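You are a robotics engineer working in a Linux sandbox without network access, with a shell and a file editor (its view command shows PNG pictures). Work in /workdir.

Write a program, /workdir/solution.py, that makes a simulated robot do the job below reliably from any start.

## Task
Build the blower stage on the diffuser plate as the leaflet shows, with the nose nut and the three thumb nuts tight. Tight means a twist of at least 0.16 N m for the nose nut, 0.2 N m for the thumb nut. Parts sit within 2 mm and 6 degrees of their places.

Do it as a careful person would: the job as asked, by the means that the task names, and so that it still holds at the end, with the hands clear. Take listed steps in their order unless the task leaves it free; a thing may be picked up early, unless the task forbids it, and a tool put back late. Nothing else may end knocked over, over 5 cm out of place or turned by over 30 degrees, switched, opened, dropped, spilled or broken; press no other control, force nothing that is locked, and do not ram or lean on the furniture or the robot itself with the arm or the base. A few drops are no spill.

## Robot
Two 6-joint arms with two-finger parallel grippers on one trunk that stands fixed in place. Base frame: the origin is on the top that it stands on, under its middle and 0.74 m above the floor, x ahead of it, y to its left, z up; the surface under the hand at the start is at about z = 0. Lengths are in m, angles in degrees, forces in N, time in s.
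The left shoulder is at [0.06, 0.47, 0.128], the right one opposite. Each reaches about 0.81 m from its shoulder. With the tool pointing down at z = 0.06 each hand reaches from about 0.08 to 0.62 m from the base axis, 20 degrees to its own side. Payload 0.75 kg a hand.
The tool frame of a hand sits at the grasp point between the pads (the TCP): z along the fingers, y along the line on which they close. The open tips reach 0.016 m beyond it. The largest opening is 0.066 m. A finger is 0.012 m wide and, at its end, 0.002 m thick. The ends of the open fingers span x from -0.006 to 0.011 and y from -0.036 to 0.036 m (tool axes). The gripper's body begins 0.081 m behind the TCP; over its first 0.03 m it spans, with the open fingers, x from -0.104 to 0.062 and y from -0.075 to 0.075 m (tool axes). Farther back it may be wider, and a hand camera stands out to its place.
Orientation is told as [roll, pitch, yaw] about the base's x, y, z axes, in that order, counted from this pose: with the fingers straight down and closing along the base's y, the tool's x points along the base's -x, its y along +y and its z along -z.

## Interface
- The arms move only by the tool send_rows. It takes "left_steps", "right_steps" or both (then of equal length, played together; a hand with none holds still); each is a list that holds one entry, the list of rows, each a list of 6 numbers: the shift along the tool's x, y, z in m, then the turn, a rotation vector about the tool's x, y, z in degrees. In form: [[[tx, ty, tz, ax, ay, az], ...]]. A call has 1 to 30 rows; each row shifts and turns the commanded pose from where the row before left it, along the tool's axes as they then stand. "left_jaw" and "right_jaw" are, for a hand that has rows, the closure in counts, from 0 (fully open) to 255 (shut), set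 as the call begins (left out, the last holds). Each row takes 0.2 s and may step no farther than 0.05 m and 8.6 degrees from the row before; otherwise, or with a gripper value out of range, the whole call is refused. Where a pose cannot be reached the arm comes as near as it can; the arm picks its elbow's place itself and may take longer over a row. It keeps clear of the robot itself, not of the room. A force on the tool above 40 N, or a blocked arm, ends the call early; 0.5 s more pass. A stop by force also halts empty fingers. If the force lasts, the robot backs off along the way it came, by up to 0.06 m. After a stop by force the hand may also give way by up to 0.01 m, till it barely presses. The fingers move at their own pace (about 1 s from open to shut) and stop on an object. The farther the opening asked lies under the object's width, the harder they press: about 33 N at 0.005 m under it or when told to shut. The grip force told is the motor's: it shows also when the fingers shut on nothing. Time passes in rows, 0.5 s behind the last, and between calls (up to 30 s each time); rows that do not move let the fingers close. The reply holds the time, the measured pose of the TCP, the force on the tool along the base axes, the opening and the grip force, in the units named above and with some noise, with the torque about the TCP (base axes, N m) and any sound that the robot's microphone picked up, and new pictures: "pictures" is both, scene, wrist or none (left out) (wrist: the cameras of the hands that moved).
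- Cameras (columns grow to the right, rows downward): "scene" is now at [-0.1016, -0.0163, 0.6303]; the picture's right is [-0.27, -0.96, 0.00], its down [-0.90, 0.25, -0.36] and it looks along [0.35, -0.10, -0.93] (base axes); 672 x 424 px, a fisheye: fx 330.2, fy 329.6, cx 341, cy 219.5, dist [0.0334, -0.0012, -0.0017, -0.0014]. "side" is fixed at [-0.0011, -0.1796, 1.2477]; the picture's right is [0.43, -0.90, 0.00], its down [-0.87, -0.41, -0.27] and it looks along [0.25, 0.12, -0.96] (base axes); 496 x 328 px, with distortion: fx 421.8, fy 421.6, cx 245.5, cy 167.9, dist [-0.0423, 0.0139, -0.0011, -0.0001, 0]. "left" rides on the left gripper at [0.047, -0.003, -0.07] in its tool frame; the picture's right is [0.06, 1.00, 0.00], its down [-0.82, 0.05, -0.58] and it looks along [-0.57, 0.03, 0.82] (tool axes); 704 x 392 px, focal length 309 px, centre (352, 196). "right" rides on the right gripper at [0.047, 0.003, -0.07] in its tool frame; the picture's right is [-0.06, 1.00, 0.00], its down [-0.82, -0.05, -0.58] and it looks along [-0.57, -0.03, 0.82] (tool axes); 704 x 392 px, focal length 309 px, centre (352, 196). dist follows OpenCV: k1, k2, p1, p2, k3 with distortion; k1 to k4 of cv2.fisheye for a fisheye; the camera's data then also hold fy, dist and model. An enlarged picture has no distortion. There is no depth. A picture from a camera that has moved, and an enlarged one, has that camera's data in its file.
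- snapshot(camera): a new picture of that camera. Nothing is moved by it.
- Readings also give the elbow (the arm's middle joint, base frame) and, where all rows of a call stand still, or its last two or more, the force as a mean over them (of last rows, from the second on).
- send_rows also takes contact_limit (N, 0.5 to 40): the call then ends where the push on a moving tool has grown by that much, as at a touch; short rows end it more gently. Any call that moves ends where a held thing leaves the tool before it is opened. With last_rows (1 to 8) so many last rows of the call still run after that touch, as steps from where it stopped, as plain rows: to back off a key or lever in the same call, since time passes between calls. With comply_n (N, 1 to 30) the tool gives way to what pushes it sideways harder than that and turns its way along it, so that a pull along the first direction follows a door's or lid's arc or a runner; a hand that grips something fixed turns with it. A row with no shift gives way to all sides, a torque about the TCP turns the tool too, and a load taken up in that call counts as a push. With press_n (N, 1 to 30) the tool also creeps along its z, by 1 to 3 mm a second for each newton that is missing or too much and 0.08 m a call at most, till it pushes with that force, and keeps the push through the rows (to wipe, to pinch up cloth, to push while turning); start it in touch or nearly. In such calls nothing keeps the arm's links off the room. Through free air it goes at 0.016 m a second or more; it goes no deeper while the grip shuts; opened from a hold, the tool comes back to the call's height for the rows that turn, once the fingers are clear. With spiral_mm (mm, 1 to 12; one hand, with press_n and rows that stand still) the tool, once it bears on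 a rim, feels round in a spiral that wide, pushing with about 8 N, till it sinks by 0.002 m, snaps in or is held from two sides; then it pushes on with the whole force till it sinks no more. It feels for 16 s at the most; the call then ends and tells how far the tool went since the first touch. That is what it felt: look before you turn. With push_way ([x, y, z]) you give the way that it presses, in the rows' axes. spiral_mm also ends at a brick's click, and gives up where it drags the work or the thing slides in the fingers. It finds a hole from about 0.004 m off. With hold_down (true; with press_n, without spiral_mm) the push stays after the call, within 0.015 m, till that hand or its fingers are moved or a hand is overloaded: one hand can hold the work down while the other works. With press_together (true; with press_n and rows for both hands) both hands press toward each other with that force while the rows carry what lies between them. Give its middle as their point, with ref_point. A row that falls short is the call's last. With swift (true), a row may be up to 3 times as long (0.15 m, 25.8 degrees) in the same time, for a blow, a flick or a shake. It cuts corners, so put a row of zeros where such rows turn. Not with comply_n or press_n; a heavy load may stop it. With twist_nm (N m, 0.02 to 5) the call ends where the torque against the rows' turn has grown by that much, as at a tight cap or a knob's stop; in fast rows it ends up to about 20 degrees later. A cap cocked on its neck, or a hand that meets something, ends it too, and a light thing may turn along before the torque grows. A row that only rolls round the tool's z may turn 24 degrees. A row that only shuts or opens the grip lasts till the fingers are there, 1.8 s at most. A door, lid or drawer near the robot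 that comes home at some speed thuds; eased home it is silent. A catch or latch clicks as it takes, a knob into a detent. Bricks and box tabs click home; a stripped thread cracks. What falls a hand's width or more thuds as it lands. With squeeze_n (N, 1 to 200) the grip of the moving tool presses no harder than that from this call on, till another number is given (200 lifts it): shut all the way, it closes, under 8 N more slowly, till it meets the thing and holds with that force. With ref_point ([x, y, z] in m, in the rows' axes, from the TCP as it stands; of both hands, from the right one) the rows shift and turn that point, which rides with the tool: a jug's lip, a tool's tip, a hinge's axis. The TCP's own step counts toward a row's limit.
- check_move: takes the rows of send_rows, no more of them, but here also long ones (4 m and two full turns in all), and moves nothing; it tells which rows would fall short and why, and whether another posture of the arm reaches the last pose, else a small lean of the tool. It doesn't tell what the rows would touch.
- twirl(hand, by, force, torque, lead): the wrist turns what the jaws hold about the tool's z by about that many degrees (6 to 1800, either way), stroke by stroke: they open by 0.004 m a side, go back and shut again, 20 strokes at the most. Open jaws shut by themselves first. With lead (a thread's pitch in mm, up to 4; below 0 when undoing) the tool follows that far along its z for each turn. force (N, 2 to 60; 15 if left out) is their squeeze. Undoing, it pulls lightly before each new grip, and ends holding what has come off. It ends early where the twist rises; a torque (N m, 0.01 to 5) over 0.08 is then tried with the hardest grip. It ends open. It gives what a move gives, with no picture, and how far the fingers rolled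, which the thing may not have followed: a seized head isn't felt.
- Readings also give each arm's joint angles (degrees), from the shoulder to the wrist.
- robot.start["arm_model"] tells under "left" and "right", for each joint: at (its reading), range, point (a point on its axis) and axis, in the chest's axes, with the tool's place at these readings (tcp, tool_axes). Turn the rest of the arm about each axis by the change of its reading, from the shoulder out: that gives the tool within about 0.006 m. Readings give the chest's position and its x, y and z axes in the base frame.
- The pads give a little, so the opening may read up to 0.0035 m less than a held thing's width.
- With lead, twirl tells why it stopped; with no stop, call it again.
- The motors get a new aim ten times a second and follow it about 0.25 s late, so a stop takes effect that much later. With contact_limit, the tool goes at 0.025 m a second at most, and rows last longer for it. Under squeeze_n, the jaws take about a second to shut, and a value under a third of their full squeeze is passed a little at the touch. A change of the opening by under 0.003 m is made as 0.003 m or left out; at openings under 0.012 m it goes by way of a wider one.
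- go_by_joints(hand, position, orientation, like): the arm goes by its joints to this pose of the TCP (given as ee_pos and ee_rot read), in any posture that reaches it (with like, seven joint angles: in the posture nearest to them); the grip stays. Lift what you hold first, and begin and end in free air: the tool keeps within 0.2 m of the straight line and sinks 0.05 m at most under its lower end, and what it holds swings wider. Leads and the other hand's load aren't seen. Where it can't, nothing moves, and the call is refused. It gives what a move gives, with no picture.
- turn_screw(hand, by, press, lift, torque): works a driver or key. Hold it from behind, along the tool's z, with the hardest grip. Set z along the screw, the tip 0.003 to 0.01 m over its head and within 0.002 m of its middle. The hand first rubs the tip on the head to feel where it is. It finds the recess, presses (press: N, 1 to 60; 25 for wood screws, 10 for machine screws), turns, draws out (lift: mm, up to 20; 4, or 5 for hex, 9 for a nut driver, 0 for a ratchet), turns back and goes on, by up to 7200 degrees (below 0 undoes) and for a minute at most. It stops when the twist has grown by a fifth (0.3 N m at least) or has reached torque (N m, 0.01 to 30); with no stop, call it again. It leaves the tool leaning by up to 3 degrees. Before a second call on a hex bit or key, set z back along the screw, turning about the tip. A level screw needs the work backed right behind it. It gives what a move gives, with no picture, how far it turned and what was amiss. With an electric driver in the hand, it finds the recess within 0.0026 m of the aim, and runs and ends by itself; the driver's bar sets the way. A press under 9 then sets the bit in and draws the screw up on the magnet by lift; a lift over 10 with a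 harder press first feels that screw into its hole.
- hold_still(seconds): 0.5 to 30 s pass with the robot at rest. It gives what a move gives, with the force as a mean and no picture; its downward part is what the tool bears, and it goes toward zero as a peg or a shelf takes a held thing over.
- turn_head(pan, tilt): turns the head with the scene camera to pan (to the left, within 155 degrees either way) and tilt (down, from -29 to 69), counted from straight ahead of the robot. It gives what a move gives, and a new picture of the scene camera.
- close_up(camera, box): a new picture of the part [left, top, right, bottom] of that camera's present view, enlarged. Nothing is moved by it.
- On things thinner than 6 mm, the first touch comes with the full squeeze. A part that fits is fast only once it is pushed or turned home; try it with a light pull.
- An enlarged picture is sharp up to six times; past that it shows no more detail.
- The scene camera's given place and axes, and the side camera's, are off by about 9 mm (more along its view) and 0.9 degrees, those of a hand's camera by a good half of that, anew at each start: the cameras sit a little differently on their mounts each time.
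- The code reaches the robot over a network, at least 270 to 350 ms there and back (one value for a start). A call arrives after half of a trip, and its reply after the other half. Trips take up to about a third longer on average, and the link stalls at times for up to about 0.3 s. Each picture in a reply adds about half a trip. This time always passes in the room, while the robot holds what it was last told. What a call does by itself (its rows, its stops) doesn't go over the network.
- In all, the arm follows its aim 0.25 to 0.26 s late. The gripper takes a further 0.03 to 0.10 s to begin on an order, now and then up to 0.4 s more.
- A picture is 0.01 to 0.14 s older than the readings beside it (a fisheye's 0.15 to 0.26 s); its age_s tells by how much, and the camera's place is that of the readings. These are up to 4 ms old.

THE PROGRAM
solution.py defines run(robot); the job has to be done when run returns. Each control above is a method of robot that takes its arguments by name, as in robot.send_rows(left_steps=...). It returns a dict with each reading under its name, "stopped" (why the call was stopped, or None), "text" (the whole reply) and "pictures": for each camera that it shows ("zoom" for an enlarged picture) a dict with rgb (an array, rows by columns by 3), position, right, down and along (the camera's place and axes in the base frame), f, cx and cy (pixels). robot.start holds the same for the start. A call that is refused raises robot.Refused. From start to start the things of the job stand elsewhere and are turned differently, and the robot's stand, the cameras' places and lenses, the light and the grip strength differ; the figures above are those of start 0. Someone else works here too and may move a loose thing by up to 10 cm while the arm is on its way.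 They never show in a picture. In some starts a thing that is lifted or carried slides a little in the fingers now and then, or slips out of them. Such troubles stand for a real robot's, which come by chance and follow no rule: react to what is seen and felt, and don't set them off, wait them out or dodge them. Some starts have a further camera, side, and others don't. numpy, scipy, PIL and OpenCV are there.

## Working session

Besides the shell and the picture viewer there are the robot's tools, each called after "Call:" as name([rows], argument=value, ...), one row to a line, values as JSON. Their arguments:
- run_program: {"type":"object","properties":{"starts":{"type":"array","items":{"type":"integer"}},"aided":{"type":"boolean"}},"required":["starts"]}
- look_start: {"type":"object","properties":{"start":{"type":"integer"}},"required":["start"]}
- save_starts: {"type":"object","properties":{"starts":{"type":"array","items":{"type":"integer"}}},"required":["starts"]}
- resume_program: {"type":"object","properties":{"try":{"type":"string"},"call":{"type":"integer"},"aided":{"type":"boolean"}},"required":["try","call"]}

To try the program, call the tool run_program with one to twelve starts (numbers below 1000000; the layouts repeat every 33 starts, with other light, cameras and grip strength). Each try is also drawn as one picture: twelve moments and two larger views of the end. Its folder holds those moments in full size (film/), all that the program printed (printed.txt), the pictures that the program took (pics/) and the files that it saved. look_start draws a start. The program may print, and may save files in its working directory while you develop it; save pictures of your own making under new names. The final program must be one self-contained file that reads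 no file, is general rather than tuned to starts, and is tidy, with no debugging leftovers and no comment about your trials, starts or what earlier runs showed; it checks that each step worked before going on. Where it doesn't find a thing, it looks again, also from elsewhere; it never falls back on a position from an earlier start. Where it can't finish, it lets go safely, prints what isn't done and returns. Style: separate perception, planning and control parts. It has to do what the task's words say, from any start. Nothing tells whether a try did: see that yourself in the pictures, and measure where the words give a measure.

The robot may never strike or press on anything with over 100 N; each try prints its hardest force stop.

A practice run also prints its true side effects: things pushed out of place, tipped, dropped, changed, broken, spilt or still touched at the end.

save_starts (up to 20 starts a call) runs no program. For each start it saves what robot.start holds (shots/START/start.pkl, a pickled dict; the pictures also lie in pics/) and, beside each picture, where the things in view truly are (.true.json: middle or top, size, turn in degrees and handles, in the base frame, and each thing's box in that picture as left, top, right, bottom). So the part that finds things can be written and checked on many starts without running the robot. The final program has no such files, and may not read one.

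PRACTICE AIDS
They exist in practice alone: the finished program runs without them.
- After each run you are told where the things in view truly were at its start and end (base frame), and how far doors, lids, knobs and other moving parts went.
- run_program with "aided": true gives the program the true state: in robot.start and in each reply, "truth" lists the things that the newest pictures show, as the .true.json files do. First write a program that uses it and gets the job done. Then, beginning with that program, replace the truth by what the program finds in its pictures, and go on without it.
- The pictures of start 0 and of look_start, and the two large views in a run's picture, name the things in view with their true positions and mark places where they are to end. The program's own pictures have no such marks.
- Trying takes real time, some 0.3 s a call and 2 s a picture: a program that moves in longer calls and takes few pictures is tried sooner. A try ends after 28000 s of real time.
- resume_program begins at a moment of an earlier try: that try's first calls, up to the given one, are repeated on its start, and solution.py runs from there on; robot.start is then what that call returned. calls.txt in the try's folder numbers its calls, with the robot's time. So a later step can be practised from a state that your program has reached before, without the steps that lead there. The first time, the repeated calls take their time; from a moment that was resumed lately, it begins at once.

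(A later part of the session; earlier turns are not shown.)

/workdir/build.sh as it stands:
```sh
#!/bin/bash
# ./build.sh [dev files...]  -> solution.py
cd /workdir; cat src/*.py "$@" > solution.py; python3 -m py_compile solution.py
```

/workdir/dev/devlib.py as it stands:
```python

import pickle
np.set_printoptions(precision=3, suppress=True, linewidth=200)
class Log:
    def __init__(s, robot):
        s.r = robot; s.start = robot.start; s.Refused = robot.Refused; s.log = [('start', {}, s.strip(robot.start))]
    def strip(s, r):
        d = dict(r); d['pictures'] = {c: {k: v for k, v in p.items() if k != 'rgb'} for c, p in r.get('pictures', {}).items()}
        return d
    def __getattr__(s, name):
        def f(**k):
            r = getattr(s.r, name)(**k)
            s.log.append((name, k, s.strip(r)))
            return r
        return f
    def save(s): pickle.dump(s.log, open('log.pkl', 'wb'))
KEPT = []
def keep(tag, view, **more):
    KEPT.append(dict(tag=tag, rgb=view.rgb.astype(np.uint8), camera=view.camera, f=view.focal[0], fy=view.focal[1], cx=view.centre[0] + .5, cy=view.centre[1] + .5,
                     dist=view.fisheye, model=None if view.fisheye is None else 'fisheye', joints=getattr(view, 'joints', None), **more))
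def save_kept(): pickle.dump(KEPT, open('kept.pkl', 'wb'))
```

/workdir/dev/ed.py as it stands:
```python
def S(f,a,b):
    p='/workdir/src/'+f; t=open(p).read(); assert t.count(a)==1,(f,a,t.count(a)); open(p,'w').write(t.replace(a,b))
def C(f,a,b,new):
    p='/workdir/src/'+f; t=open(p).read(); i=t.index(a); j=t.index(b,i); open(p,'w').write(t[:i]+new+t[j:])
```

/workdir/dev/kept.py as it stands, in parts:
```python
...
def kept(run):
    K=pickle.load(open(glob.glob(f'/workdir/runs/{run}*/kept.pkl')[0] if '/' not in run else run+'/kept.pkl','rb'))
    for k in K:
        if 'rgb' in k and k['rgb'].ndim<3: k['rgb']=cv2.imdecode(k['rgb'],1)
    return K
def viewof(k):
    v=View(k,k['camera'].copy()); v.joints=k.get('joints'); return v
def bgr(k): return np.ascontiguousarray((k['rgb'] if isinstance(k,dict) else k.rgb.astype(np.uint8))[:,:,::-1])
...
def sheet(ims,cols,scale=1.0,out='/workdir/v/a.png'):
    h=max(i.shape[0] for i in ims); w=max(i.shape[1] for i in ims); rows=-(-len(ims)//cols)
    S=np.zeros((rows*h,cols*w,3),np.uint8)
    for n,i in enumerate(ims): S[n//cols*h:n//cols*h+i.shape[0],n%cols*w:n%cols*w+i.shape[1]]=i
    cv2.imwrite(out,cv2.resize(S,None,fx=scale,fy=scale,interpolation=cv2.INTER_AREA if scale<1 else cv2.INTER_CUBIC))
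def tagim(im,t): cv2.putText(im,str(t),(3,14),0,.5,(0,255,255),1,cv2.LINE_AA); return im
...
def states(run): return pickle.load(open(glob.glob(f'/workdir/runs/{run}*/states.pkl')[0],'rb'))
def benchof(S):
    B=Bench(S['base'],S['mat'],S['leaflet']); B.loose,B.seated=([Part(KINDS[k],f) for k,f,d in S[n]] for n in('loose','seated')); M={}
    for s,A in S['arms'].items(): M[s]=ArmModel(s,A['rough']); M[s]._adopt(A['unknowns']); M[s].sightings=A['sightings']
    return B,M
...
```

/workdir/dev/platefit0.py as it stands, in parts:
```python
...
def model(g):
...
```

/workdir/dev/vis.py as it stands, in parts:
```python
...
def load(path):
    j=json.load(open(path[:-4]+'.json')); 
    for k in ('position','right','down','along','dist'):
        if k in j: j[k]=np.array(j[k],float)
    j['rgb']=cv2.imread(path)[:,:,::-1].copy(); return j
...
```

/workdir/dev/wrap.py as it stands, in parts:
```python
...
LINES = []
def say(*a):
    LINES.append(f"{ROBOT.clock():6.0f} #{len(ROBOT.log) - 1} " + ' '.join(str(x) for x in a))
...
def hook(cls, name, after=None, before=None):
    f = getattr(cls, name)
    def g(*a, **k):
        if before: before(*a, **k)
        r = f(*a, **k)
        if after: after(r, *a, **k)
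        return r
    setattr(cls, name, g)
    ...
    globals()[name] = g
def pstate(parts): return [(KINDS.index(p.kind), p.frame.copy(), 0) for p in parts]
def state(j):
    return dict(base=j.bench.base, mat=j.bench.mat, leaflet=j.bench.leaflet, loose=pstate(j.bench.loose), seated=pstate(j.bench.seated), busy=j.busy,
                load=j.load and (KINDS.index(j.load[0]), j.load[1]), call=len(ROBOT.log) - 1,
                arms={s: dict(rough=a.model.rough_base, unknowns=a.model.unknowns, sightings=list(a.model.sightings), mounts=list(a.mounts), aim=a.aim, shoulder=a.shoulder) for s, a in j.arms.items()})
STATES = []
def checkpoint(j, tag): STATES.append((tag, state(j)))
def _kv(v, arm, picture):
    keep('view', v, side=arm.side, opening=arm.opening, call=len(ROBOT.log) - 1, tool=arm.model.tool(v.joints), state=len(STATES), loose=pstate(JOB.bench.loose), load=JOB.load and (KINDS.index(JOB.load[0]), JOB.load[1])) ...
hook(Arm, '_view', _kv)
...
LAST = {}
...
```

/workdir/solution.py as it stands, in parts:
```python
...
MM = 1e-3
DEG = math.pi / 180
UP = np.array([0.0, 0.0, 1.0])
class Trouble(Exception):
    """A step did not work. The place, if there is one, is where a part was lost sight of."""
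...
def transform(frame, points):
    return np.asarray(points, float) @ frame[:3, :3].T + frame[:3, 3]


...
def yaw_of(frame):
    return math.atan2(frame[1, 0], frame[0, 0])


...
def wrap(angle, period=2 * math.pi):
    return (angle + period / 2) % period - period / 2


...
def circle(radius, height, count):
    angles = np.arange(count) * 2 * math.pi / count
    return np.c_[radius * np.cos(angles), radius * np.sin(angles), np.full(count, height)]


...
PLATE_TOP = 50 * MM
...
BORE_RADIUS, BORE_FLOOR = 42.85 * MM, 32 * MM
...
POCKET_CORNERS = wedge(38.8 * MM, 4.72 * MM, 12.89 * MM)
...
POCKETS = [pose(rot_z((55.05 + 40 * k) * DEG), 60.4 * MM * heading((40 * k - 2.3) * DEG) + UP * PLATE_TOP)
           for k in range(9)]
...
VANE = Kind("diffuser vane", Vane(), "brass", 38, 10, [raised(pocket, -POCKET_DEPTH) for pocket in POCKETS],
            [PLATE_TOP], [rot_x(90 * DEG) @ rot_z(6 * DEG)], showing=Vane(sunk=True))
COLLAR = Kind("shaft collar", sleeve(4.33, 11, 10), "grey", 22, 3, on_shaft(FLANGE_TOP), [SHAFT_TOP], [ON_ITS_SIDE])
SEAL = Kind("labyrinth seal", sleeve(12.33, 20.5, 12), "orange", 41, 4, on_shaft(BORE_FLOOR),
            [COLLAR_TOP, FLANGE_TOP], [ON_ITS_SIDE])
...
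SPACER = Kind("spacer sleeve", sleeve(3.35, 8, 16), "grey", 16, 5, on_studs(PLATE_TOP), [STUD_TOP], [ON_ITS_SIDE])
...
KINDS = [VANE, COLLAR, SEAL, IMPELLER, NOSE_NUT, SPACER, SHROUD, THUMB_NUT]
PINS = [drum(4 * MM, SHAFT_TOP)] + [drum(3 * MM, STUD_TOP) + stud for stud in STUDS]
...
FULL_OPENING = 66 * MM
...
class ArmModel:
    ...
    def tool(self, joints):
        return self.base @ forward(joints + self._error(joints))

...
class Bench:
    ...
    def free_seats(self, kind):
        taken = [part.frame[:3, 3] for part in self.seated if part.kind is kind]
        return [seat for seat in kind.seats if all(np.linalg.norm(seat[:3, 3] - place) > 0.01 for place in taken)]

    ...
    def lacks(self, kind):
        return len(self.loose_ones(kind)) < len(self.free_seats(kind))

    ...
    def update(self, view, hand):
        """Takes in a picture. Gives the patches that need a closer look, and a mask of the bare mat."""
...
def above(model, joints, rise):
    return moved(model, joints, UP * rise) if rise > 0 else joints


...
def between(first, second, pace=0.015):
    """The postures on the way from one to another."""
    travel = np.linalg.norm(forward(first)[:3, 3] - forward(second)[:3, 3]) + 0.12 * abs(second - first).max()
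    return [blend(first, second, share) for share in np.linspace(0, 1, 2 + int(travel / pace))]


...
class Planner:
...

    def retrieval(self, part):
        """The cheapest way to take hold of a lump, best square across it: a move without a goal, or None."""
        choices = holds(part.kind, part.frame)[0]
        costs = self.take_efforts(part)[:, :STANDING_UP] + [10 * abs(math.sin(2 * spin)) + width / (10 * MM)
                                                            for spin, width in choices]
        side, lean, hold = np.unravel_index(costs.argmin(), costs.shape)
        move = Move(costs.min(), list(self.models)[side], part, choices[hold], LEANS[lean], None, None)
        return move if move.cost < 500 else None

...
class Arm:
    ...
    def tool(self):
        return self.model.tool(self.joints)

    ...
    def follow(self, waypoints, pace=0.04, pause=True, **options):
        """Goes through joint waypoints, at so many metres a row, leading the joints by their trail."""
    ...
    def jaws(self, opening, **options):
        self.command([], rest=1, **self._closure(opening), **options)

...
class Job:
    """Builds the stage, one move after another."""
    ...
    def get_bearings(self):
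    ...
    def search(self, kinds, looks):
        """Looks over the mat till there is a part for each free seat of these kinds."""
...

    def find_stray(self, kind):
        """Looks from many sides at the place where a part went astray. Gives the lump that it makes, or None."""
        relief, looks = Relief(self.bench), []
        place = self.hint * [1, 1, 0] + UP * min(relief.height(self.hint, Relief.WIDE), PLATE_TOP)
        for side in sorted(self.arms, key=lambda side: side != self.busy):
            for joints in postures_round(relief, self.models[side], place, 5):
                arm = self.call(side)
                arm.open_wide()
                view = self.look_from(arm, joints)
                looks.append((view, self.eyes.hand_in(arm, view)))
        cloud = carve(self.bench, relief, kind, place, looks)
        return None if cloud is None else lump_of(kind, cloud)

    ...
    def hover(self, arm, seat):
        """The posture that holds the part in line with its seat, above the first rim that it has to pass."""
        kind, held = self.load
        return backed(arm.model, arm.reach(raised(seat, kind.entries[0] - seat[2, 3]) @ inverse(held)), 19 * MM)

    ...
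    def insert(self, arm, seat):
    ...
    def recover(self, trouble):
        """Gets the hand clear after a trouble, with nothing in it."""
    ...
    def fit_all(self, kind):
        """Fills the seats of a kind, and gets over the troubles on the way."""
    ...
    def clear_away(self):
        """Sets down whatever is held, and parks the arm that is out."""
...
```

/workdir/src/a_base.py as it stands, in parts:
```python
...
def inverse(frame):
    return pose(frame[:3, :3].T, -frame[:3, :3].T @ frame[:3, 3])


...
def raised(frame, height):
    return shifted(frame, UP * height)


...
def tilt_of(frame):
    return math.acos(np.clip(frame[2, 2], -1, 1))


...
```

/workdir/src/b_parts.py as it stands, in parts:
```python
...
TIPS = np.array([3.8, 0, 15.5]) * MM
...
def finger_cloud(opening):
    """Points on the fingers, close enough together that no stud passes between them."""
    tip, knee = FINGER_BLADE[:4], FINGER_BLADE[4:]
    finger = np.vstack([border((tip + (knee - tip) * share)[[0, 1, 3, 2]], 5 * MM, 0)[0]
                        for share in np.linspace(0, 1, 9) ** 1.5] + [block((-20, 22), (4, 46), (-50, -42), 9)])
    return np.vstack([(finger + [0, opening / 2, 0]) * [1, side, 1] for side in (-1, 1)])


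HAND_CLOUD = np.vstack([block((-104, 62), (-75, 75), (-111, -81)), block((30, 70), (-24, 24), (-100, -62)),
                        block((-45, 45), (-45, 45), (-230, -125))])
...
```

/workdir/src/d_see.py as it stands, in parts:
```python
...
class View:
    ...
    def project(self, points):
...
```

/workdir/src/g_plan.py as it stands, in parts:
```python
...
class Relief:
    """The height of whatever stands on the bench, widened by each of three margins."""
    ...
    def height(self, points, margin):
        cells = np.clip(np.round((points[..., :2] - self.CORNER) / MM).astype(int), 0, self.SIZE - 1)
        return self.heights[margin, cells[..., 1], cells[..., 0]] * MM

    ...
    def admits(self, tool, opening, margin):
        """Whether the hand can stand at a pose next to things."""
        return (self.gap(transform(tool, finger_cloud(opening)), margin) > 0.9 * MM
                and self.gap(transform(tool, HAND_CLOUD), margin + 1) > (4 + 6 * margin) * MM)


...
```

```bash
cd /workdir && sed -n 1106p solution.py && python3 - <<'EOF'
import sys; sys.path.insert(0,'dev')
from ed import *
S('f_stray.py', '''        bodies += PINS + [circle(BORE_RADIUS, PLATE_TOP, 24)] + [transform(pocket, POCKET_CORNERS) for pocket in POCKETS]
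''', '''        bodies += [*PINS, circle(BORE_RADIUS, PLATE_TOP, 24), *(transform(one, POCKET_CORNERS) for one in POCKETS)]
''')
EOF
cat >> dev/wrap.py <<'EOF'
def _lump(r, j, kind):
    say('LUMP', kind.name, 'hint', (j.hint / MM).round(), r and ((r.frame[:3, 3] / MM).round(), 'yaw', round(yaw_of(r.frame) / DEG), 'size', (np.ptp(r.kind.shape.hull, axis=0) / MM).round(), 'tips', round(r.kind.tips / MM, 1)), 'v', LAST['v0'], len(KEPT), 'state', LAST['st'])
def _lump0(j, kind): checkpoint(j, 'stray'); STATES[-1][1].update(hint=j.hint, kind=KINDS.index(kind), v0=len(KEPT)); LAST.update(v0=len(KEPT), st=len(STATES) - 1)
hook(Job, 'find_stray', _lump, _lump0)
hook(Planner, 'retrieval', lambda m, p, part: say('RETRIEVAL', m and (m.side, 'lean', round(m.lean / DEG), 'spin', round(m.spin / DEG), 'w', round(m.width / MM), 'cost', round(m.cost, 1))))
EOF
python3 - <<'EOF'
import re
t=open('/workdir/dev/wrap.py').read()
t=t.replace("def pstate(parts): return [(KINDS.index(p.kind), p.frame.copy(), 0) for p in parts]","def pstate(parts): return [(KINDS.index(p.kind), p.frame.copy(), 0) for p in parts if p.kind in KINDS]\ndef kidx(k): return [x.name for x in KINDS].index(k.name)")
t=t.replace("KINDS.index(j.load[0])","kidx(j.load[0])").replace("KINDS.index(JOB.load[0])","kidx(JOB.load[0])")
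open('/workdir/dev/wrap.py','w').write(t)
EOF
cat > dev/faults.py <<'EOF'

# ---- dev fault injection
COUNT = {}
RNG = np.random.default_rng(int(_time.time() * 1e3) % 2**31)
_insert0 = Job.insert
def _insert(j, arm, seat):
    kind = j.load[0]; n = COUNT[kind] = COUNT.get(kind, 0) + 1
    if n not in PLATE_DROPS.get(kind, ()): return _insert0(j, arm, seat)
    path = j.path(arm, j.hover(arm, seat)); k = len(path) - 2
    a = path[k - 1] if k > 0 else arm.joints
    ways = [q for q in between(a, path[k], .005) if np.linalg.norm(arm.model.tool(q)[:2, 3]) < .09] or [path[k]]
    arm.follow(path[:k] + [ways[RNG.integers(len(ways))]], .03, rest=0)
    say('DROP', kind.name, ((arm.tool @ j.load[1])[:3, 3] / MM).round()); arm.jaws(arm.opening + 8 * MM)
    if kind in ONLY_DROP: LAST['stop'] = kind
    raise Trouble('dev drop on plate')
Job.insert = _insert
PICKS = {}
_pick0 = Job.pick
def _pick(j, arm, move):
    _pick0(j, arm, move)
    if not j.load or j.load[0].rough: return
    kind = j.load[0]; n = PICKS[kind] = PICKS.get(kind, 0) + 1
    if n not in MAT_DROPS.get(kind, ()): return
    arm.follow([above(arm.model, arm.joints, RNG.uniform(.02, .075))], rest=0)
    say('DROP', kind.name, ((arm.tool @ j.load[1])[:3, 3] / MM).round()); arm.jaws(min(arm.opening + 8 * MM, FULL_OPENING))
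    raise Trouble('dev drop on mat')
Job.pick = _pick
def _tr2(j, t):
    if 'work is over' not in str(t): say('TROUBLE', t)
_carry0 = Job.carry_out
class Enough(BaseException): pass
def _carry(j, m):
    if LAST.get('stop') is m.part.kind and not j.bench.lacks(m.part.kind): LAST['stop'] = None; raise Enough()
    if len(j.bench.free_seats(m.part.kind)) <= len(m.part.kind.seats) - LIMIT.get(m.part.kind, 99) and not j.bench.lacks(m.part.kind): raise Enough()
    _carry0(j, m)
Job.carry_out = _carry
_search0 = Job.search
def _search(j, kinds, looks):
    if looks == 40 and len(kinds) == 1 and j.bench.lacks(kinds[0]): raise Enough()
    _search0(j, kinds, looks)
Job.search = _search
print_ = print
def print(*a):
    if 'TROUBLE' not in str(a[0]): print_(*a)
def main(j):
    j.get_bearings(); j.search(KINDS, 40)
    for kind in DO:
        try: j.fit_all(kind); r = 'done'
        except Enough: r = 'enough'
        except Trouble as t: r = 'GIVEN UP ' + str(t); j.recover(t)
        j.hint = None; say('KIND', kind.name, r, 'lacks', j.bench.lacks(kind)); print(LINES[-1][:110])
    j.clear_away()
EOF
cat > dev/m_f.py <<'EOF'
PLATE_DROPS = {VANE: (3,), COLLAR: (1,), SEAL: (1,), SPACER: (1,)}
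MAT_DROPS = {}
ONLY_DROP = (COLLAR, SEAL, SPACER)
LIMIT = {VANE: 3}
DO = [VANE, SEAL, SPACER, COLLAR]
EOF
./build.sh dev/devlib.py dev/wrap.py dev/faults.py dev/m_f.py
```

```text
        bodies += PINS + [circle(BORE_RADIUS, PLATE_TOP, 24)] + [transform(pocket, POCKET_CORNERS) for pocket in POCKETS]
```

Call:
run_program(starts=[13,25,28,3])

```text
start 13: the program ran to its end; ended at 1309 s after 648 calls; force stops 0; side effects: none; picture: runs/039_start13/film.png
truly, at the start (base frame, m): diffuser vane middle [0.229, 0.143, 0.011], turned -37.0 degrees; diffuser vane middle [0.228, 0.415, 0.011], turned 173.0 degrees; diffuser vane middle [0.144, -0.057, 0.011], turned 98.0 degrees; diffuser vane middle [0.171, 0.236, 0.011], turned -103.0 degrees; diffuser vane middle [0.273, 0.252, 0.011], turned -71.0 degrees; diffuser vane middle [0.363, 0.222, 0.011], turned 56.0 degrees; diffuser vane middle [0.214, 0.233, 0.011], turned -116.0 degrees; diffuser vane middle [0.151, 0.336, 0.011], turned -102.0 degrees; diffuser vane middle [0.381, 0.276, 0.011], turned -77.0 degrees; shaft collar middle [0.501, 0.418, 0.005], turned -80.0 degrees; labyrinth seal middle [0.371, 0.354, 0.006], turned -121.0 degrees; stage impeller middle [0.604, 0.263, 0.023], turned -166.0 degrees; inlet shroud middle [0.481, -0.411, 0.023], turned -114.0 degrees; spacer sleeve middle [0.331, -0.139, 0.008], turned 160.0 degrees; spacer sleeve middle [0.28, -0.264, 0.008], turned 58.0 degrees; spacer sleeve middle [0.376, -0.146, 0.008], turned -78.0 degrees
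truly, at the end (base frame, m): diffuser vane middle [0.229, 0.143, 0.011], turned -37.0 degrees; diffuser vane middle [0.228, 0.415, 0.011], turned 173.0 degrees; diffuser vane middle [0.144, -0.057, 0.011], turned 98.0 degrees; diffuser vane middle [0.254, 0.023, 0.055], turned -145.0 degrees; diffuser vane middle [0.323, 0.059, 0.055], turned 134.0 degrees; diffuser vane middle [0.348, 0.2, 0.004], turned -89.0 degrees; diffuser vane middle [0.214, 0.233, 0.011], turned -116.0 degrees; diffuser vane middle [0.151, 0.336, 0.011], turned -102.0 degrees; diffuser vane middle [0.282, 0.054, 0.055], turned 175.0 degrees; shaft collar middle [0.138, 0.01, 0.005], turned -169.0 degrees; labyrinth seal middle [0.31, 0.0, 0.038], turned 148.0 degrees; stage impeller middle [0.604, 0.263, 0.023], turned -166.0 degrees; inlet shroud middle [0.481, -0.411, 0.023], turned -114.0 degrees; spacer sleeve middle [0.3, -0.032, 0.04], turned 124.0 degrees; spacer sleeve middle [0.404, -0.001, 0.058], turned -1.0 degrees; nose nut middle [0.328, 0.521, 0.011], turned -21.0 degrees
   484 #193 KIND diffuser vane enough lacks False
   567 #240 KIND labyrinth seal done lacks False
   787 #328 KIND spacer sleeve enough lacks True
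  1303 #647 KIND shaft collar GIVEN UP no shaft collar was found that can be brought to its seat lacks False
clock 1308.5 calls 649 pics 143 real 3737 cpu 80 seated 6

start 25: the program ran to its end; ended at 700 s after 282 calls; force stops 0; side effects: none; picture: runs/039_start25/film.png
truly, at the start (base frame, m): diffuser vane middle [0.301, 0.282, 0.011], turned -79.0 degrees; diffuser vane middle [0.218, 0.417, 0.011], turned 22.0 degrees; diffuser vane middle [0.351, 0.398, 0.011], turned -171.0 degrees; diffuser vane middle [0.458, 0.163, 0.011], turned -81.0 degrees; diffuser vane middle [0.477, 0.272, 0.011], turned -36.0 degrees; diffuser vane middle [0.399, 0.329, 0.011], turned -20.0 degrees; diffuser vane middle [0.347, 0.292, 0.011], turned 82.0 degrees; diffuser vane middle [0.203, 0.217, 0.011], turned 10.0 degrees; diffuser vane middle [0.346, 0.223, 0.011], turned 64.0 degrees; shaft collar middle [0.419, 0.61, 0.005], turned 130.0 degrees; labyrinth seal middle [0.224, 0.293, 0.006], turned -158.0 degrees; stage impeller middle [0.473, 0.499, 0.023], turned 107.0 degrees; inlet shroud middle [0.395, -0.276, 0.023], turned -139.0 degrees; spacer sleeve middle [0.163, 0.166, 0.008], turned 80.0 degrees; spacer sleeve middle [0.161, 0.12, 0.008], turned 33.0 degrees; spacer sleeve middle [0.36, -0.066, 0.008], turned -178.0 degrees
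truly, at the end (base frame, m): diffuser vane middle [0.301, 0.282, 0.011], turned -79.0 degrees; diffuser vane middle [0.218, 0.417, 0.011], turned 22.0 degrees; diffuser vane middle [0.281, 0.153, 0.055], turned 175.0 degrees; diffuser vane middle [0.458, 0.163, 0.011], turned -81.0 degrees; diffuser vane middle [0.371, 0.098, 0.055], turned 55.0 degrees; diffuser vane middle [0.254, 0.123, 0.055], turned -145.0 degrees; diffuser vane middle [0.441, 0.013, 0.004], turned -175.0 degrees; diffuser vane middle [0.203, 0.217, 0.011], turned 10.0 degrees; diffuser vane middle [0.346, 0.223, 0.011], turned 64.0 degrees; shaft collar middle [0.429, 0.617, 0.005], turned 132.0 degrees; labyrinth seal middle [0.275, -0.067, 0.006], turned -170.0 degrees; stage impeller middle [0.473, 0.499, 0.023], turned 107.0 degrees; inlet shroud middle [0.395, -0.276, 0.023], turned -139.0 degrees; spacer sleeve middle [0.263, 0.019, 0.058], turned 21.0 degrees; spacer sleeve middle [0.126, 0.127, 0.008], turned 167.0 degrees; spacer sleeve middle [0.263, 0.182, 0.058], turned -178.0 degrees
   286 #126 KIND diffuser vane enough lacks False
   451 #178 KIND labyrinth seal enough lacks False
   673 #267 KIND spacer sleeve enough lacks True
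   697 #281 KIND shaft collar enough lacks False
clock 700.4 calls 283 pics 110 real 2137 cpu 42 seated 5

start 28: the program ran to its end; ended at 975 s after 378 calls; force stops 0; side effects: stage spacer2 on the floor; picture: runs/039_start28/film.png
truly, at the start (base frame, m): diffuser vane middle [0.206, -0.053, 0.011], turned -33.0 degrees; diffuser vane middle [0.329, 0.589, 0.011], turned 34.0 degrees; diffuser vane middle [0.121, 0.326, 0.011], turned -151.0 degrees; diffuser vane middle [0.469, 0.321, 0.011], turned 118.0 degrees; diffuser vane middle [0.207, 0.529, 0.011], turned -112.0 degrees; diffuser vane middle [0.289, 0.282, 0.011], turned -152.0 degrees; diffuser vane middle [0.185, 0.239, 0.011], turned 72.0 degrees; diffuser vane middle [0.242, 0.409, 0.011], turned -5.0 degrees; diffuser vane middle [0.433, 0.121, 0.011], turned -132.0 degrees; shaft collar middle [0.156, 0.128, 0.005], turned 2.0 degrees; labyrinth seal middle [0.117, 0.262, 0.006], turned -163.0 degrees; stage impeller middle [0.492, 0.506, 0.023], turned -136.0 degrees; inlet shroud middle [0.392, -0.302, 0.023], turned -114.0 degrees; spacer sleeve middle [0.235, -0.243, 0.008], turned 140.0 degrees; spacer sleeve middle [0.144, -0.351, 0.008], turned 32.0 degrees; spacer sleeve middle [0.47, 0.235, 0.008], turned -125.0 degrees
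truly, at the end (base frame, m): 
   286 #129 KIND diffuser vane enough lacks False
   635 #226 KIND labyrinth seal enough lacks False
   898 #330 KIND spacer sleeve enough lacks True
   970 #377 KIND shaft collar done lacks False
clock 974.7 calls 379 pics 135 real 2787 cpu 54 seated 6

start 3: the program ran to its end; ended at 1213 s after 432 calls; force stops 0; side effects: none; picture: runs/039_start3/film.png
truly, at the start (base frame, m): diffuser vane middle [0.266, 0.074, 0.011], turned -162.0 degrees; diffuser vane middle [0.393, 0.142, 0.011], turned -87.0 degrees; diffuser vane middle [0.208, 0.246, 0.011], turned -172.0 degrees; diffuser vane middle [0.202, 0.325, 0.011], turned 105.0 degrees; diffuser vane middle [0.382, 0.427, 0.011], turned -94.0 degrees; diffuser vane middle [0.222, 0.164, 0.011], turned -26.0 degrees; diffuser vane middle [0.427, -0.177, 0.011], turned -106.0 degrees; diffuser vane middle [0.48, -0.184, 0.011], turned 28.0 degrees; diffuser vane middle [0.356, 0.055, 0.011], turned 119.0 degrees; shaft collar middle [0.092, 0.193, 0.005], turned -122.0 degrees; labyrinth seal middle [0.199, 0.093, 0.006], turned 163.0 degrees; stage impeller middle [0.363, 0.275, 0.023], turned -138.0 degrees; inlet shroud middle [0.379, -0.491, 0.023], turned 136.0 degrees; spacer sleeve middle [0.477, -0.085, 0.008], turned 125.0 degrees; spacer sleeve middle [0.329, -0.304, 0.008], turned -118.0 degrees; spacer sleeve middle [0.123, -0.283, 0.008], turned -138.0 degrees
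truly, at the end (base frame, m): diffuser vane middle [0.29, 0.203, 0.004], turned 48.0 degrees; diffuser vane middle [0.254, -0.077, 0.055], turned -145.0 degrees; diffuser vane middle [0.208, 0.246, 0.011], turned -172.0 degrees; diffuser vane middle [0.202, 0.325, 0.011], turned 105.0 degrees; diffuser vane middle [0.282, -0.046, 0.055], turned 175.0 degrees; diffuser vane middle [0.283, 0.126, 0.004], turned -78.0 degrees; diffuser vane middle [0.427, -0.177, 0.011], turned -106.0 degrees; diffuser vane middle [0.323, -0.041, 0.055], turned 135.0 degrees; diffuser vane middle [0.364, 0.061, 0.004], turned 117.0 degrees; shaft collar middle [0.287, -0.11, 0.037], turned -10.0 degrees; labyrinth seal middle [0.202, 0.068, 0.006], turned 35.0 degrees; stage impeller middle [0.363, 0.275, 0.023], turned -138.0 degrees; inlet shroud middle [0.379, -0.491, 0.023], turned 136.0 degrees; spacer sleeve middle [0.339, -0.097, 0.04], turned 121.0 degrees; spacer sleeve middle [0.263, -0.019, 0.058], turned -148.0 degrees; spacer sleeve middle [0.404, -0.1, 0.058], turned 102.0 degrees
   610 #240 KIND diffuser vane enough lacks False
   788 #297 KIND labyrinth seal enough lacks False
  1029 #386 KIND spacer sleeve enough lacks True
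  1206 #431 KIND shaft collar enough lacks True
clock 1213.2 calls 433 pics 162 real 3330 cpu 68 seated 5
```

```bash
cd /workdir; for s in 13 25 28 3; do echo == $s; grep -E "DROP|LUMP|RETRIEVAL|TROUBLE|KIND|searched|Traceback|Error" runs/039_start$s/lines.txt | grep -v "dev drop" | cut -c1-230 | sed 's/array//g'; done
```

```text
== 13
   171 #56 searched 40 [9, 1, 1, 1, 1, 3, 1, 3]
   258 #108 DROP diffuser vane [53. 61. 80.]
   328 #129 searched 8 [6, 1, 1, 1, 1, 3, 1, 3]
   381 #140 LUMP diffuser vane hint [ 56.  61. 104.] (([69., 69., 46.]), 'yaw', 90, 'size', ([24., 21., 13.]), 'tips', 1.5) v 65 75 state 5
   381 #140 RETRIEVAL ('left', 'lean', 0, 'spin', 180, 'w', 22, 'cost', np.float64(27.3))
   429 #160 searched 8 [7, 1, 1, 1, 1, 3, 1, 3]
   484 #193 KIND diffuser vane enough lacks False
   509 #205 TROUBLE the left arm was stopped: stopped in row 1 (left hand): the held thing left the tool; the commanded pose is now the measured one
   517 #209 searched 8 [6, 1, 1, 1, 1, 3, 1, 3]
   567 #240 KIND labyrinth seal done lacks False
   592 #250 DROP spacer sleeve [-45. -76. 111.]
   652 #269 searched 8 [6, 1, 0, 1, 1, 2, 1, 3]
   717 #283 LUMP spacer sleeve hint [-44. -74. 130.] None v 103 113 state 13
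   787 #328 KIND spacer sleeve enough lacks True
  1303 #647 TROUBLE no shaft collar was found that can be brought to its seat
  1303 #647 KIND shaft collar GIVEN UP no shaft collar was found that can be brought to its seat lacks False
== 25
   156 #54 searched 40 [9, 1, 1, 1, 1, 3, 1, 3]
   244 #102 DROP diffuser vane [ 55.  -8. 110.]
   254 #107 searched 8 [7, 1, 1, 1, 1, 3, 1, 3]
   286 #126 KIND diffuser vane enough lacks False
   307 #136 DROP labyrinth seal [ -5.  19. 141.]
   363 #150 searched 8 [6, 1, 0, 1, 1, 3, 1, 3]
   418 #162 LUMP labyrinth seal hint [ -3.  16. 159.] (([-6., 18., 32.]), 'yaw', 86, 'size', ([38., 44., 34.]), 'tips', np.float64(16.0)) v 65 75 state 8
   418 #162 RETRIEVAL ('right', 'lean', -26, 'spin', 0, 'w', 44, 'cost', np.float64(7.5))
   451 #178 searched 8 [6, 1, 1, 1, 1, 3, 1, 3]
   451 #178 KIND labyrinth seal enough lacks False
   477 #189 DROP spacer sleeve [-58.  71. 109.]
   537 #206 searched 8 [6, 1, 1, 1, 1, 2, 1, 3]
   594 #219 LUMP spacer sleeve hint [-57.  69. 129.] None v 89 99 state 12
   673 #267 KIND spacer sleeve enough lacks True
   689 #276 DROP shaft collar [111. 511.  79.]
   697 #281 searched 8 [6, 1, 1, 1, 1, 0, 1, 3]
   697 #281 KIND shaft collar enough lacks False
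== 28
   146 #54 searched 40 [9, 1, 1, 1, 1, 3, 1, 3]
   243 #105 DROP diffuser vane [ 56.  30. 112.]
   254 #110 searched 8 [7, 1, 1, 1, 1, 3, 1, 3]
   286 #129 KIND diffuser vane enough lacks False
   305 #138 DROP labyrinth seal [-44.  19. 143.]
   366 #152 searched 8 [6, 1, 0, 1, 1, 3, 1, 3]
   419 #164 LUMP labyrinth seal hint [-43.  15. 163.] (([  5., -20.,  32.]), 'yaw', 82, 'size', ([20., 40., 42.]), 'tips', np.float64(28.0)) v 66 76 state 8
   419 #164 RETRIEVAL ('left', 'lean', 0, 'spin', 180, 'w', 41, 'cost', np.float64(4.1))
   440 #174 TROUBLE the left arm was stopped: stopped in row 1 (left hand): the held thing left the tool; the commanded pose is now the measured one
   524 #193 searched 8 [6, 1, 0, 1, 1, 3, 1, 3]
   586 #207 LUMP labyrinth seal hint [  5. -20.  53.] (([ 12., -21.,  32.]), 'yaw', 79, 'size', ([16., 41., 40.]), 'tips', np.float64(2.5)) v 85 95 state 10
   586 #207 RETRIEVAL ('left', 'lean', 0, 'spin', 252, 'w', 25, 'cost', np.float64(33.4))
   635 #226 searched 8 [6, 1, 1, 1, 1, 3, 1, 3]
   635 #226 KIND labyrinth seal enough lacks False
   653 #234 DROP spacer sleeve [ 46. -22. 110.]
   713 #248 searched 8 [6, 1, 1, 1, 1, 2, 1, 3]
   769 #260 LUMP spacer sleeve hint [ 46. -24. 130.] None v 107 117 state 14
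   898 #330 KIND spacer sleeve enough lacks True
   919 #344 TROUBLE the left arm was stopped: stopped in row 3 (left hand): the held thing left the tool; the commanded pose is now the measured one
   928 #348 searched 8 [6, 1, 1, 1, 1, 0, 1, 3]
   970 #377 KIND shaft collar done lacks False
== 3
   109 #40 searched 40 [9, 1, 1, 1, 1, 3, 1, 3]
   135 #51 TROUBLE the right arm was stopped: stopped in row 1 (right hand): the held thing left the tool; the commanded pose is now the measured one
   143 #55 searched 8 [9, 1, 1, 1, 1, 3, 1, 3]
   197 #82 DROP diffuser vane [ 25.  81. 108.]
   225 #91 searched 8 [8, 1, 1, 1, 1, 3, 1, 3]
   240 #95 TROUBLE the diffuser vane was not made out from close by
   297 #107 searched 8 [7, 1, 1, 1, 1, 3, 1, 3]
   369 #122 LUMP diffuser vane hint [ 47. 154.  11.] (([ 54., 159.,   2.]), 'yaw', 90, 'size', ([39., 24., 19.]), 'tips', np.float64(8.5)) v 54 64 state 8
   369 #122 RETRIEVAL ('left', 'lean', 0, 'spin', 198, 'w', 29, 'cost', np.float64(8.8))
   422 #143 searched 8 [8, 1, 1, 1, 1, 3, 1, 3]
   495 #176 TROUBLE the diffuser vane has shifted too far in the fingers
   530 #196 TROUBLE the diffuser vane has shifted too far in the fingers
   560 #213 TROUBLE the right arm was stopped: stopped in row 5 (right hand): the held thing left the tool; the commanded pose is now the measured one
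   568 #217 searched 8 [7, 1, 1, 1, 1, 3, 1, 3]
   610 #240 KIND diffuser vane enough lacks False
   634 #249 DROP labyrinth seal [ -1.   8. 137.]
   695 #266 searched 8 [5, 1, 0, 1, 1, 3, 1, 3]
   748 #278 LUMP labyrinth seal hint [  1.  10. 158.] (([-4.,  3., 32.]), 'yaw', 90, 'size', ([43., 43., 26.]), 'tips', np.float64(4.0)) v 97 107 state 18
   748 #278 RETRIEVAL ('right', 'lean', 0, 'spin', 0, 'w', 44, 'cost', np.float64(6.4))
   788 #297 searched 8 [5, 1, 1, 1, 1, 3, 1, 3]
   788 #297 KIND labyrinth seal enough lacks False
   810 #308 DROP spacer sleeve [-36. -72. 110.]
   886 #329 searched 8 [6, 1, 1, 1, 1, 2, 1, 3]
   941 #341 LUMP spacer sleeve hint [-35. -70. 126.] None v 123 133 state 22
  1029 #386 KIND spacer sleeve enough lacks True
  1056 #396 DROP shaft collar [-32.  27. 134.]
  1136 #416 searched 8 [6, 0, 1, 1, 1, 0, 1, 3]
  1206 #431 LUMP shaft collar hint [-31.  34. 151.] None v 152 162 state 27
  1206 #431 KIND shaft collar enough lacks True
```

```bash
cd /workdir && grep -B12 -A2 "shifted too far" runs/039_start3/lines.txt | cut -c1-170; cat > /tmp/t2.py <<'EOF'
exec(open('/workdir/dev/kept.py').read())
def crops(run,idx,p,half=(150,110),z=1.0):
    K=kept(run); ims=[]
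    for i in idx:
        v=viewof(K[i]); u=v.project(np.array(p)*MM).astype(int); im=cv2.copyMakeBorder(bgr(v),400,400,400,400,0)
        ims.append(tagim(cv2.resize(im[u[1]+400-half[1]:u[1]+400+half[1],u[0]+400-half[0]:u[0]+400+half[0]],None,fx=z,fy=z),i))
    return ims
ims=crops('039_start13',range(103,113,2),[0,0,40],(100,80),1.6)+crops('039_start3',range(152,162,2),[0,0,40],(100,80),1.6)+crops('039_start28',range(66,76,2),[0,0,40],(100,80),1.6)+crops('039_start13',range(65,75,2),[50,50,40],(100,80),1.6)
sheet(ims,5)
EOF
python3 /tmp/t2.py
```

```text
   444 #152   sight True [ 0.4 -0.4 -0.2] [ 0.1 -0.  -0. ]
   444 #153   held 1.0 [ 0.1  0.2  1.8 -0.1  0.1 -0.1] v 72
   450 #157   sink [-0.   0.2  6.6] -> [-0.3 -1.  -0.5 -0.1  0.   0. ] aim -5.5
   457 #158   spiral [ 0.2  0.4 -5.9 -0.2  0.   0. ]
   457 #158   sink [ 0.2  0.4 -5.9] -> [ 0.2  0.4 -5.9 -0.2  0.   0. ] aim -6.5
   459 #160   sink [ 0.2  0.4 -5.9] -> [ 0.2  0.4 -5.9 -0.2  0.   0. ] aim -9.0
   463 #162   seated 0.87 [ 0.3  0.7  0.1  0.1 -0.   0.1] v 73
   463 #162 MOVE 11 diffuser vane right lean -26 spin 90 w 38 from [-89. 264.] to [60. -2. 44.] cost 2.9
   478 #166   confirm [0.99, 0.99, 0.73] [ 0.9 -0.7 -0.1 -0.  -0.  -0.1] v 74
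   489 #174   picked 37.0 8.5 elbow 45
   495 #175   sight True [-0.5 -0.7  0.1] [-0.1 -0.2  0.1]
   495 #176   held 0.93 [ 0.2  0.9 -3.2 -1.7  0.3 -0.7] v 76
   495 #176 TROUBLE the diffuser vane has shifted too far in the fingers
   506 #181   sink [-119.  -182.   -14.1] -> [-118.4 -181.7  -18.8  145.7   76.5  -35.9] aim -23.9
   509 #183 MOVE 12 diffuser vane right lean -19 spin 90 w 38 from [-63. 245.] to [60. -2. 44.] cost 1.9
   514 #185   confirm [0.96, 0.96, 0.64] [-0.1  0.3  0.2 -0.1 -0.  -0.6] v 77
   525 #194   picked 37.0 6.2 elbow 36
   530 #195   sight True [0.3 0.6 0.3] [0.2 0.3 0.2]
   530 #196   held 0.95 [ 0.3  0.8  0.5  0.1 -0.2 -0.2] v 79
   530 #196 TROUBLE the diffuser vane has shifted too far in the fingers
   542 #201   sink [-120.3 -131.7  -17.9] -> [-119.  -130.8  -25.6  169.4   37.6  -27.3] aim -29.5
   545 #203 MOVE 13 diffuser vane right lean -12 spin 90 w 38 from [-33. 199.] to [  8. -60.  44.] cost 0.6
```

View /workdir/v/a.png

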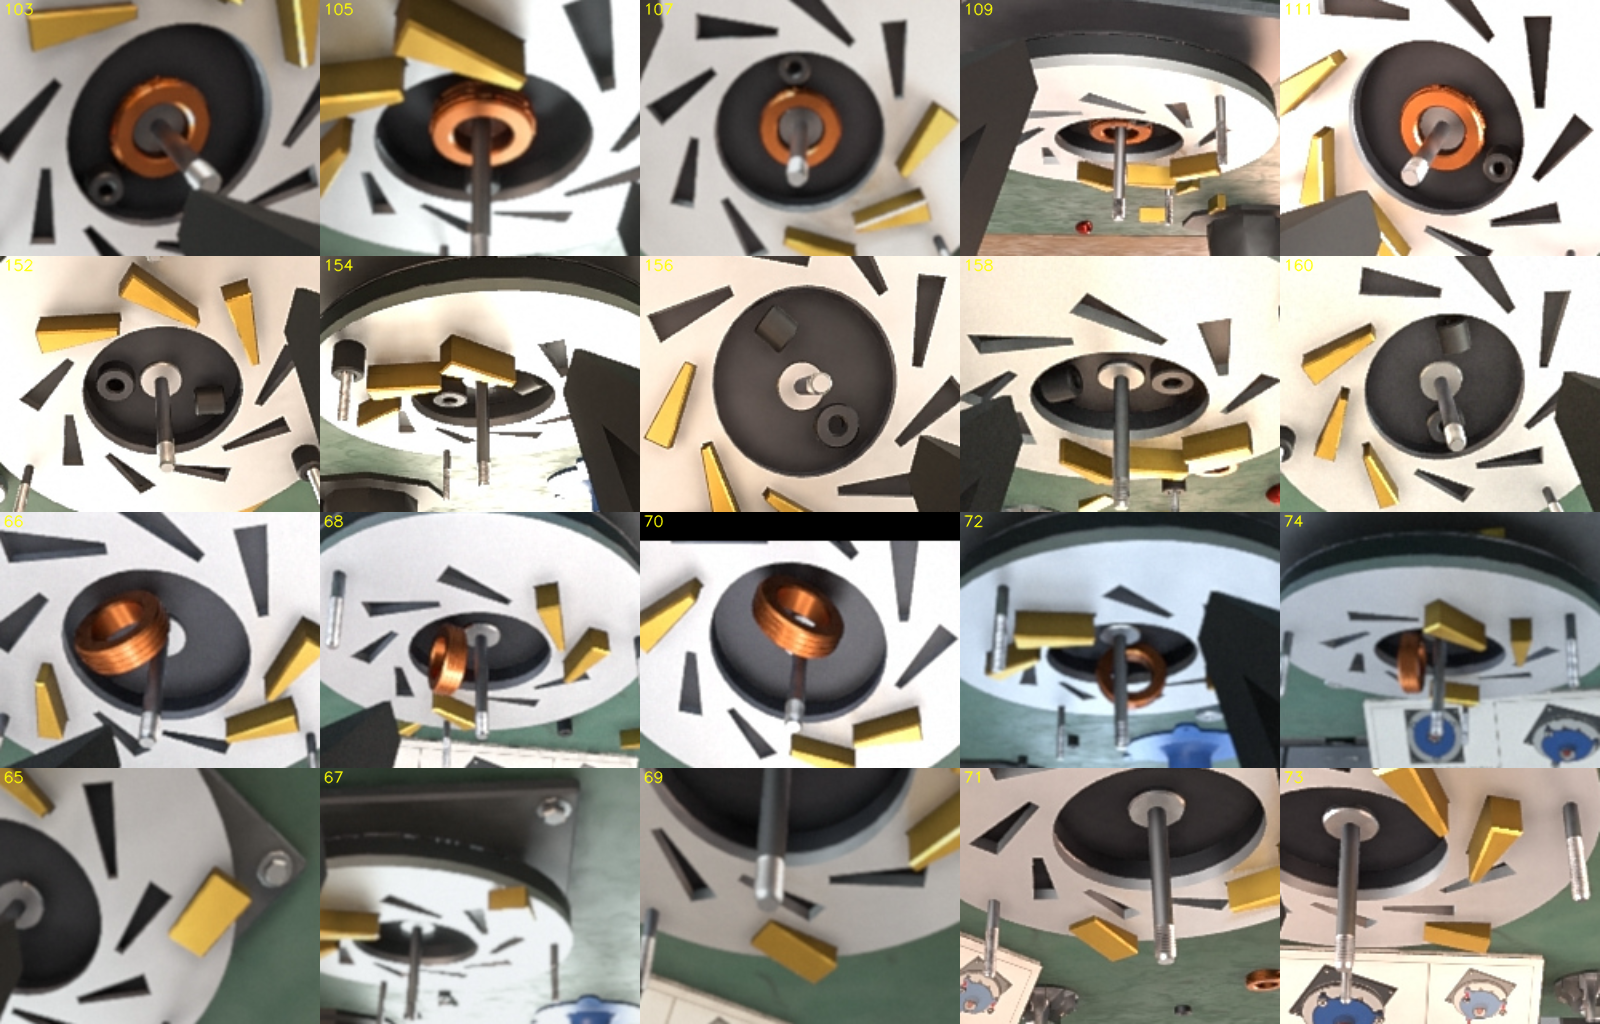

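```bash
cd /workdir && cat > /tmp/t3.py <<'EOF'
exec(open('/workdir/dev/kept.py').read())
K=kept('039_start3'); S=states('039_start3')
for st,i in ((11,76),(12,79)):
    B,M=benchof(S[st][1]); R=Relief(B); k=K[i]; held=inverse(k['tool'])@k['fits'][-1][2]
    seat=VANE.seats[0]; tool=raised(seat@inverse(held),4*MM)
    for nm,c,m in (('fing',finger_cloud(.037),0),('hand',HAND_CLOUD,1)):
        p=transform(tool,c); g=p[:,2]-R.height(p,m); j=g.argmin(); print(nm,g.min()/MM,p[j]/MM,c[j]/MM,R.height(p,m)[j])
    print('tips',transform(inverse(held),TIPS)/MM, tilt_of(tool)/DEG)
EOF
python3 /tmp/t3.py
```

```text
fing -9.224751509294304 [91.83   0.133 80.775] [ 15.334 -20.229 -12.658] 0.09
hand 67.46002959968023 [ 95.461 -56.85  117.46 ] [ 30.  24. -62.] 0.05
tips [ 0.094 -1.427 12.554] 153.11566540472467
fing -4.462317296247186 [91.628  1.539 85.538] [ 17.075 -20.773 -21.672] 0.09
hand 58.578013470757945 [ 92.99    6.323 148.578] [ -4.4 -25.  -81. ] 0.09
tips [0.049 0.894 6.634] 161.55282094388534
```

```bash
cd /workdir && python3 - <<'EOF'
import sys; sys.path.insert(0,'dev')
from ed import *
S('g_plan.py', '''        if room < 3 * MM:
            return np.inf
''', '''        if room < 3 * MM or not relief.admits(fit[0], round(width, 3), Relief.TIGHT):
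            return np.inf
        cramped = max(fit[2], 2 * (not relief.admits(fit[0], round(width, 3), Relief.ROOMY)))
''')
S('g_plan.py', "        return (np.square(np.maximum(strains, 0)).sum() + fit[2]\n", "        return (np.square(np.maximum(strains, 0)).sum() + cramped\n")
EOF
cat dev/plancheck.py; nproc
```

```text
exec(open('/workdir/dev/kept.py').read())
import json,time
PL=pickle.load(open('/workdir/dev/plates.pkl','rb'))
def layout(s):
    P=np.r_[np.round(np.array(PL[s][0])[:2],2),0]; base=pose(None,-P); T={}
    for f in glob.glob(f'/workdir/shots/{s}/pics/*.true.json'):
        d=json.load(open(f)); d=d['things'] if isinstance(d,dict) else d
        for t in d: T[tuple(t['centre'])]=t
    B=Bench(base,box((-388,460),(-650,650),(0,))[[0,1,3,2]],pickle.load(open('/workdir/dev/leaflets.pkl','rb'))[s])
    for t in T.values():
        k=[k for k in KINDS if t['name'].endswith(k.name)]
        if not k: continue
        k=k[0]; c=(np.array(t['centre'])-P)*[1,1,0]; yaw=t.get('yaw',0)*DEG+(90*DEG if k is SHROUD else 0)
        B.loose.append(Part(k,pose(rot_z(yaw),c)@k.attitudes[k is NOSE_NUT]))
    M={h:ArmModel(h,base@pose(None,[.06,.47 if h=='left' else -.47,.128])) for h in('left','right')}
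    return B,M,P
if __name__=='__main__':
  for s in map(int,sys.argv[1:]):
    B,M,P=layout(s); out=[]; t0=time.time(); rng=np.random.default_rng(s)
    for k,n,y in((NOSE_NUT,1,1),(THUMB_NUT,3,-1)):
        while len(B.loose_ones(k))<n:
            c=np.array([rng.uniform(.05,.5),y*rng.uniform(0,.55),0])-P
            if Relief(B).height(c+circle(.025,0,8),2).max()==0: B.loose.append(Part(k,pose(rot_z(rng.uniform(0,6.3)),c)@k.attitudes[k is NOSE_NUT]))
    for k in KINDS:
        o=[]
        for n in range(30):
            if not B.free_seats(k) or not B.loose_ones(k): break
            m=Planner(B,M,[]).plan(k)
            if m is None: o.append('NONE'); break
            o.append(f"{m.side[0]}{m.lean/DEG:.0f}{'w' if m.width!=k.width else ''}{'' if m.seats else '>'}:{m.cost:.0f}")
            B.loose.remove(m.part); (B.seated if m.seats else B.loose).append(Part(k,m.goal))
        out.append(k.name.split()[-1][:4]+' '+' '.join(o))
    print(s,P[:2],round(time.time()-t0),' | '.join(out),flush=True)
2
```

```bash
cd /workdir && (python3 dev/plancheck.py $(seq 0 16) > /tmp/p1.txt & python3 dev/plancheck.py $(seq 17 32) > /tmp/p2.txt; wait); cat /tmp/p1.txt /tmp/p2.txt | grep -c NONE; cat /tmp/p1.txt /tmp/p2.txt | python3 -c "
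import sys,re
for l in sys.stdin:
    big=[m for m in re.findall(r'\S+:\d+',l) if int(m.split(':')[1])>=18]
    print(l.split(']')[0]+']',len(re.findall(r':\d+',l)),'moves',big, 'NONE' in l)
"
```

```text
0
0 [0.31 0.  ] 22 moves [] False
1 [ 0.31 -0.1 ] 23 moves [] False
2 [ 0.31 -0.05] 22 moves ['l0>:21'] False
3 [ 0.31 -0.1 ] 24 moves ['r0>:32'] False
4 [0.31 0.  ] 24 moves ['l0>:21'] False
5 [0.31 0.  ] 26 moves ['l0w>:32', 'l0>:21'] False
6 [ 0.31 -0.1 ] 24 moves [] False
7 [ 0.31 -0.1 ] 23 moves [] False
8 [ 0.31 -0.1 ] 23 moves [] False
9 [ 0.26 -0.1 ] 22 moves [] False
10 [ 0.31 -0.1 ] 24 moves [] False
11 [0.31 0.  ] 22 moves [] False
12 [ 0.31 -0.1 ] 23 moves [] False
13 [0.31 0.  ] 22 moves [] False
14 [ 0.26 -0.05] 23 moves ['l-19>:33'] False
15 [ 0.31 -0.1 ] 25 moves [] False
16 [ 0.31 -0.1 ] 23 moves [] False
17 [ 0.31 -0.1 ] 25 moves ['l-19>:33', 'l0>:21'] False
18 [0.31 0.1 ] 22 moves [] False
19 [ 0.31 -0.05] 24 moves [] False
20 [ 0.31 -0.05] 24 moves [] False
21 [ 0.26 -0.05] 23 moves [] False
22 [0.31 0.1 ] 22 moves [] False
23 [ 0.26 -0.05] 23 moves [] False
24 [ 0.31 -0.05] 23 moves [] False
25 [0.31 0.1 ] 25 moves [] False
26 [ 0.31 -0.  ] 23 moves [] False
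27 [ 0.31 -0.1 ] 23 moves [] False
28 [0.31 0.1 ] 24 moves [] False
29 [ 0.31 -0.1 ] 22 moves [] False
30 [ 0.31 -0.1 ] 25 moves [] False
31 [ 0.31 -0.1 ] 25 moves ['l12>:21'] False
32 [0.31 0.  ] 25 moves ['l12>:21'] False
```

```bash
cd /workdir && cat > dev/m_f.py <<'EOF'
PLATE_DROPS = {VANE: (5, 8, 10, 12)}
MAT_DROPS = {}
ONLY_DROP = ()
LIMIT = {}
DO = [VANE]
EOF
cp -r src bak/src_040; ./build.sh dev/devlib.py dev/wrap.py dev/faults.py dev/m_f.py; python3 dev/lint.py | tail -1
```

```text
lines 2390 long []
```

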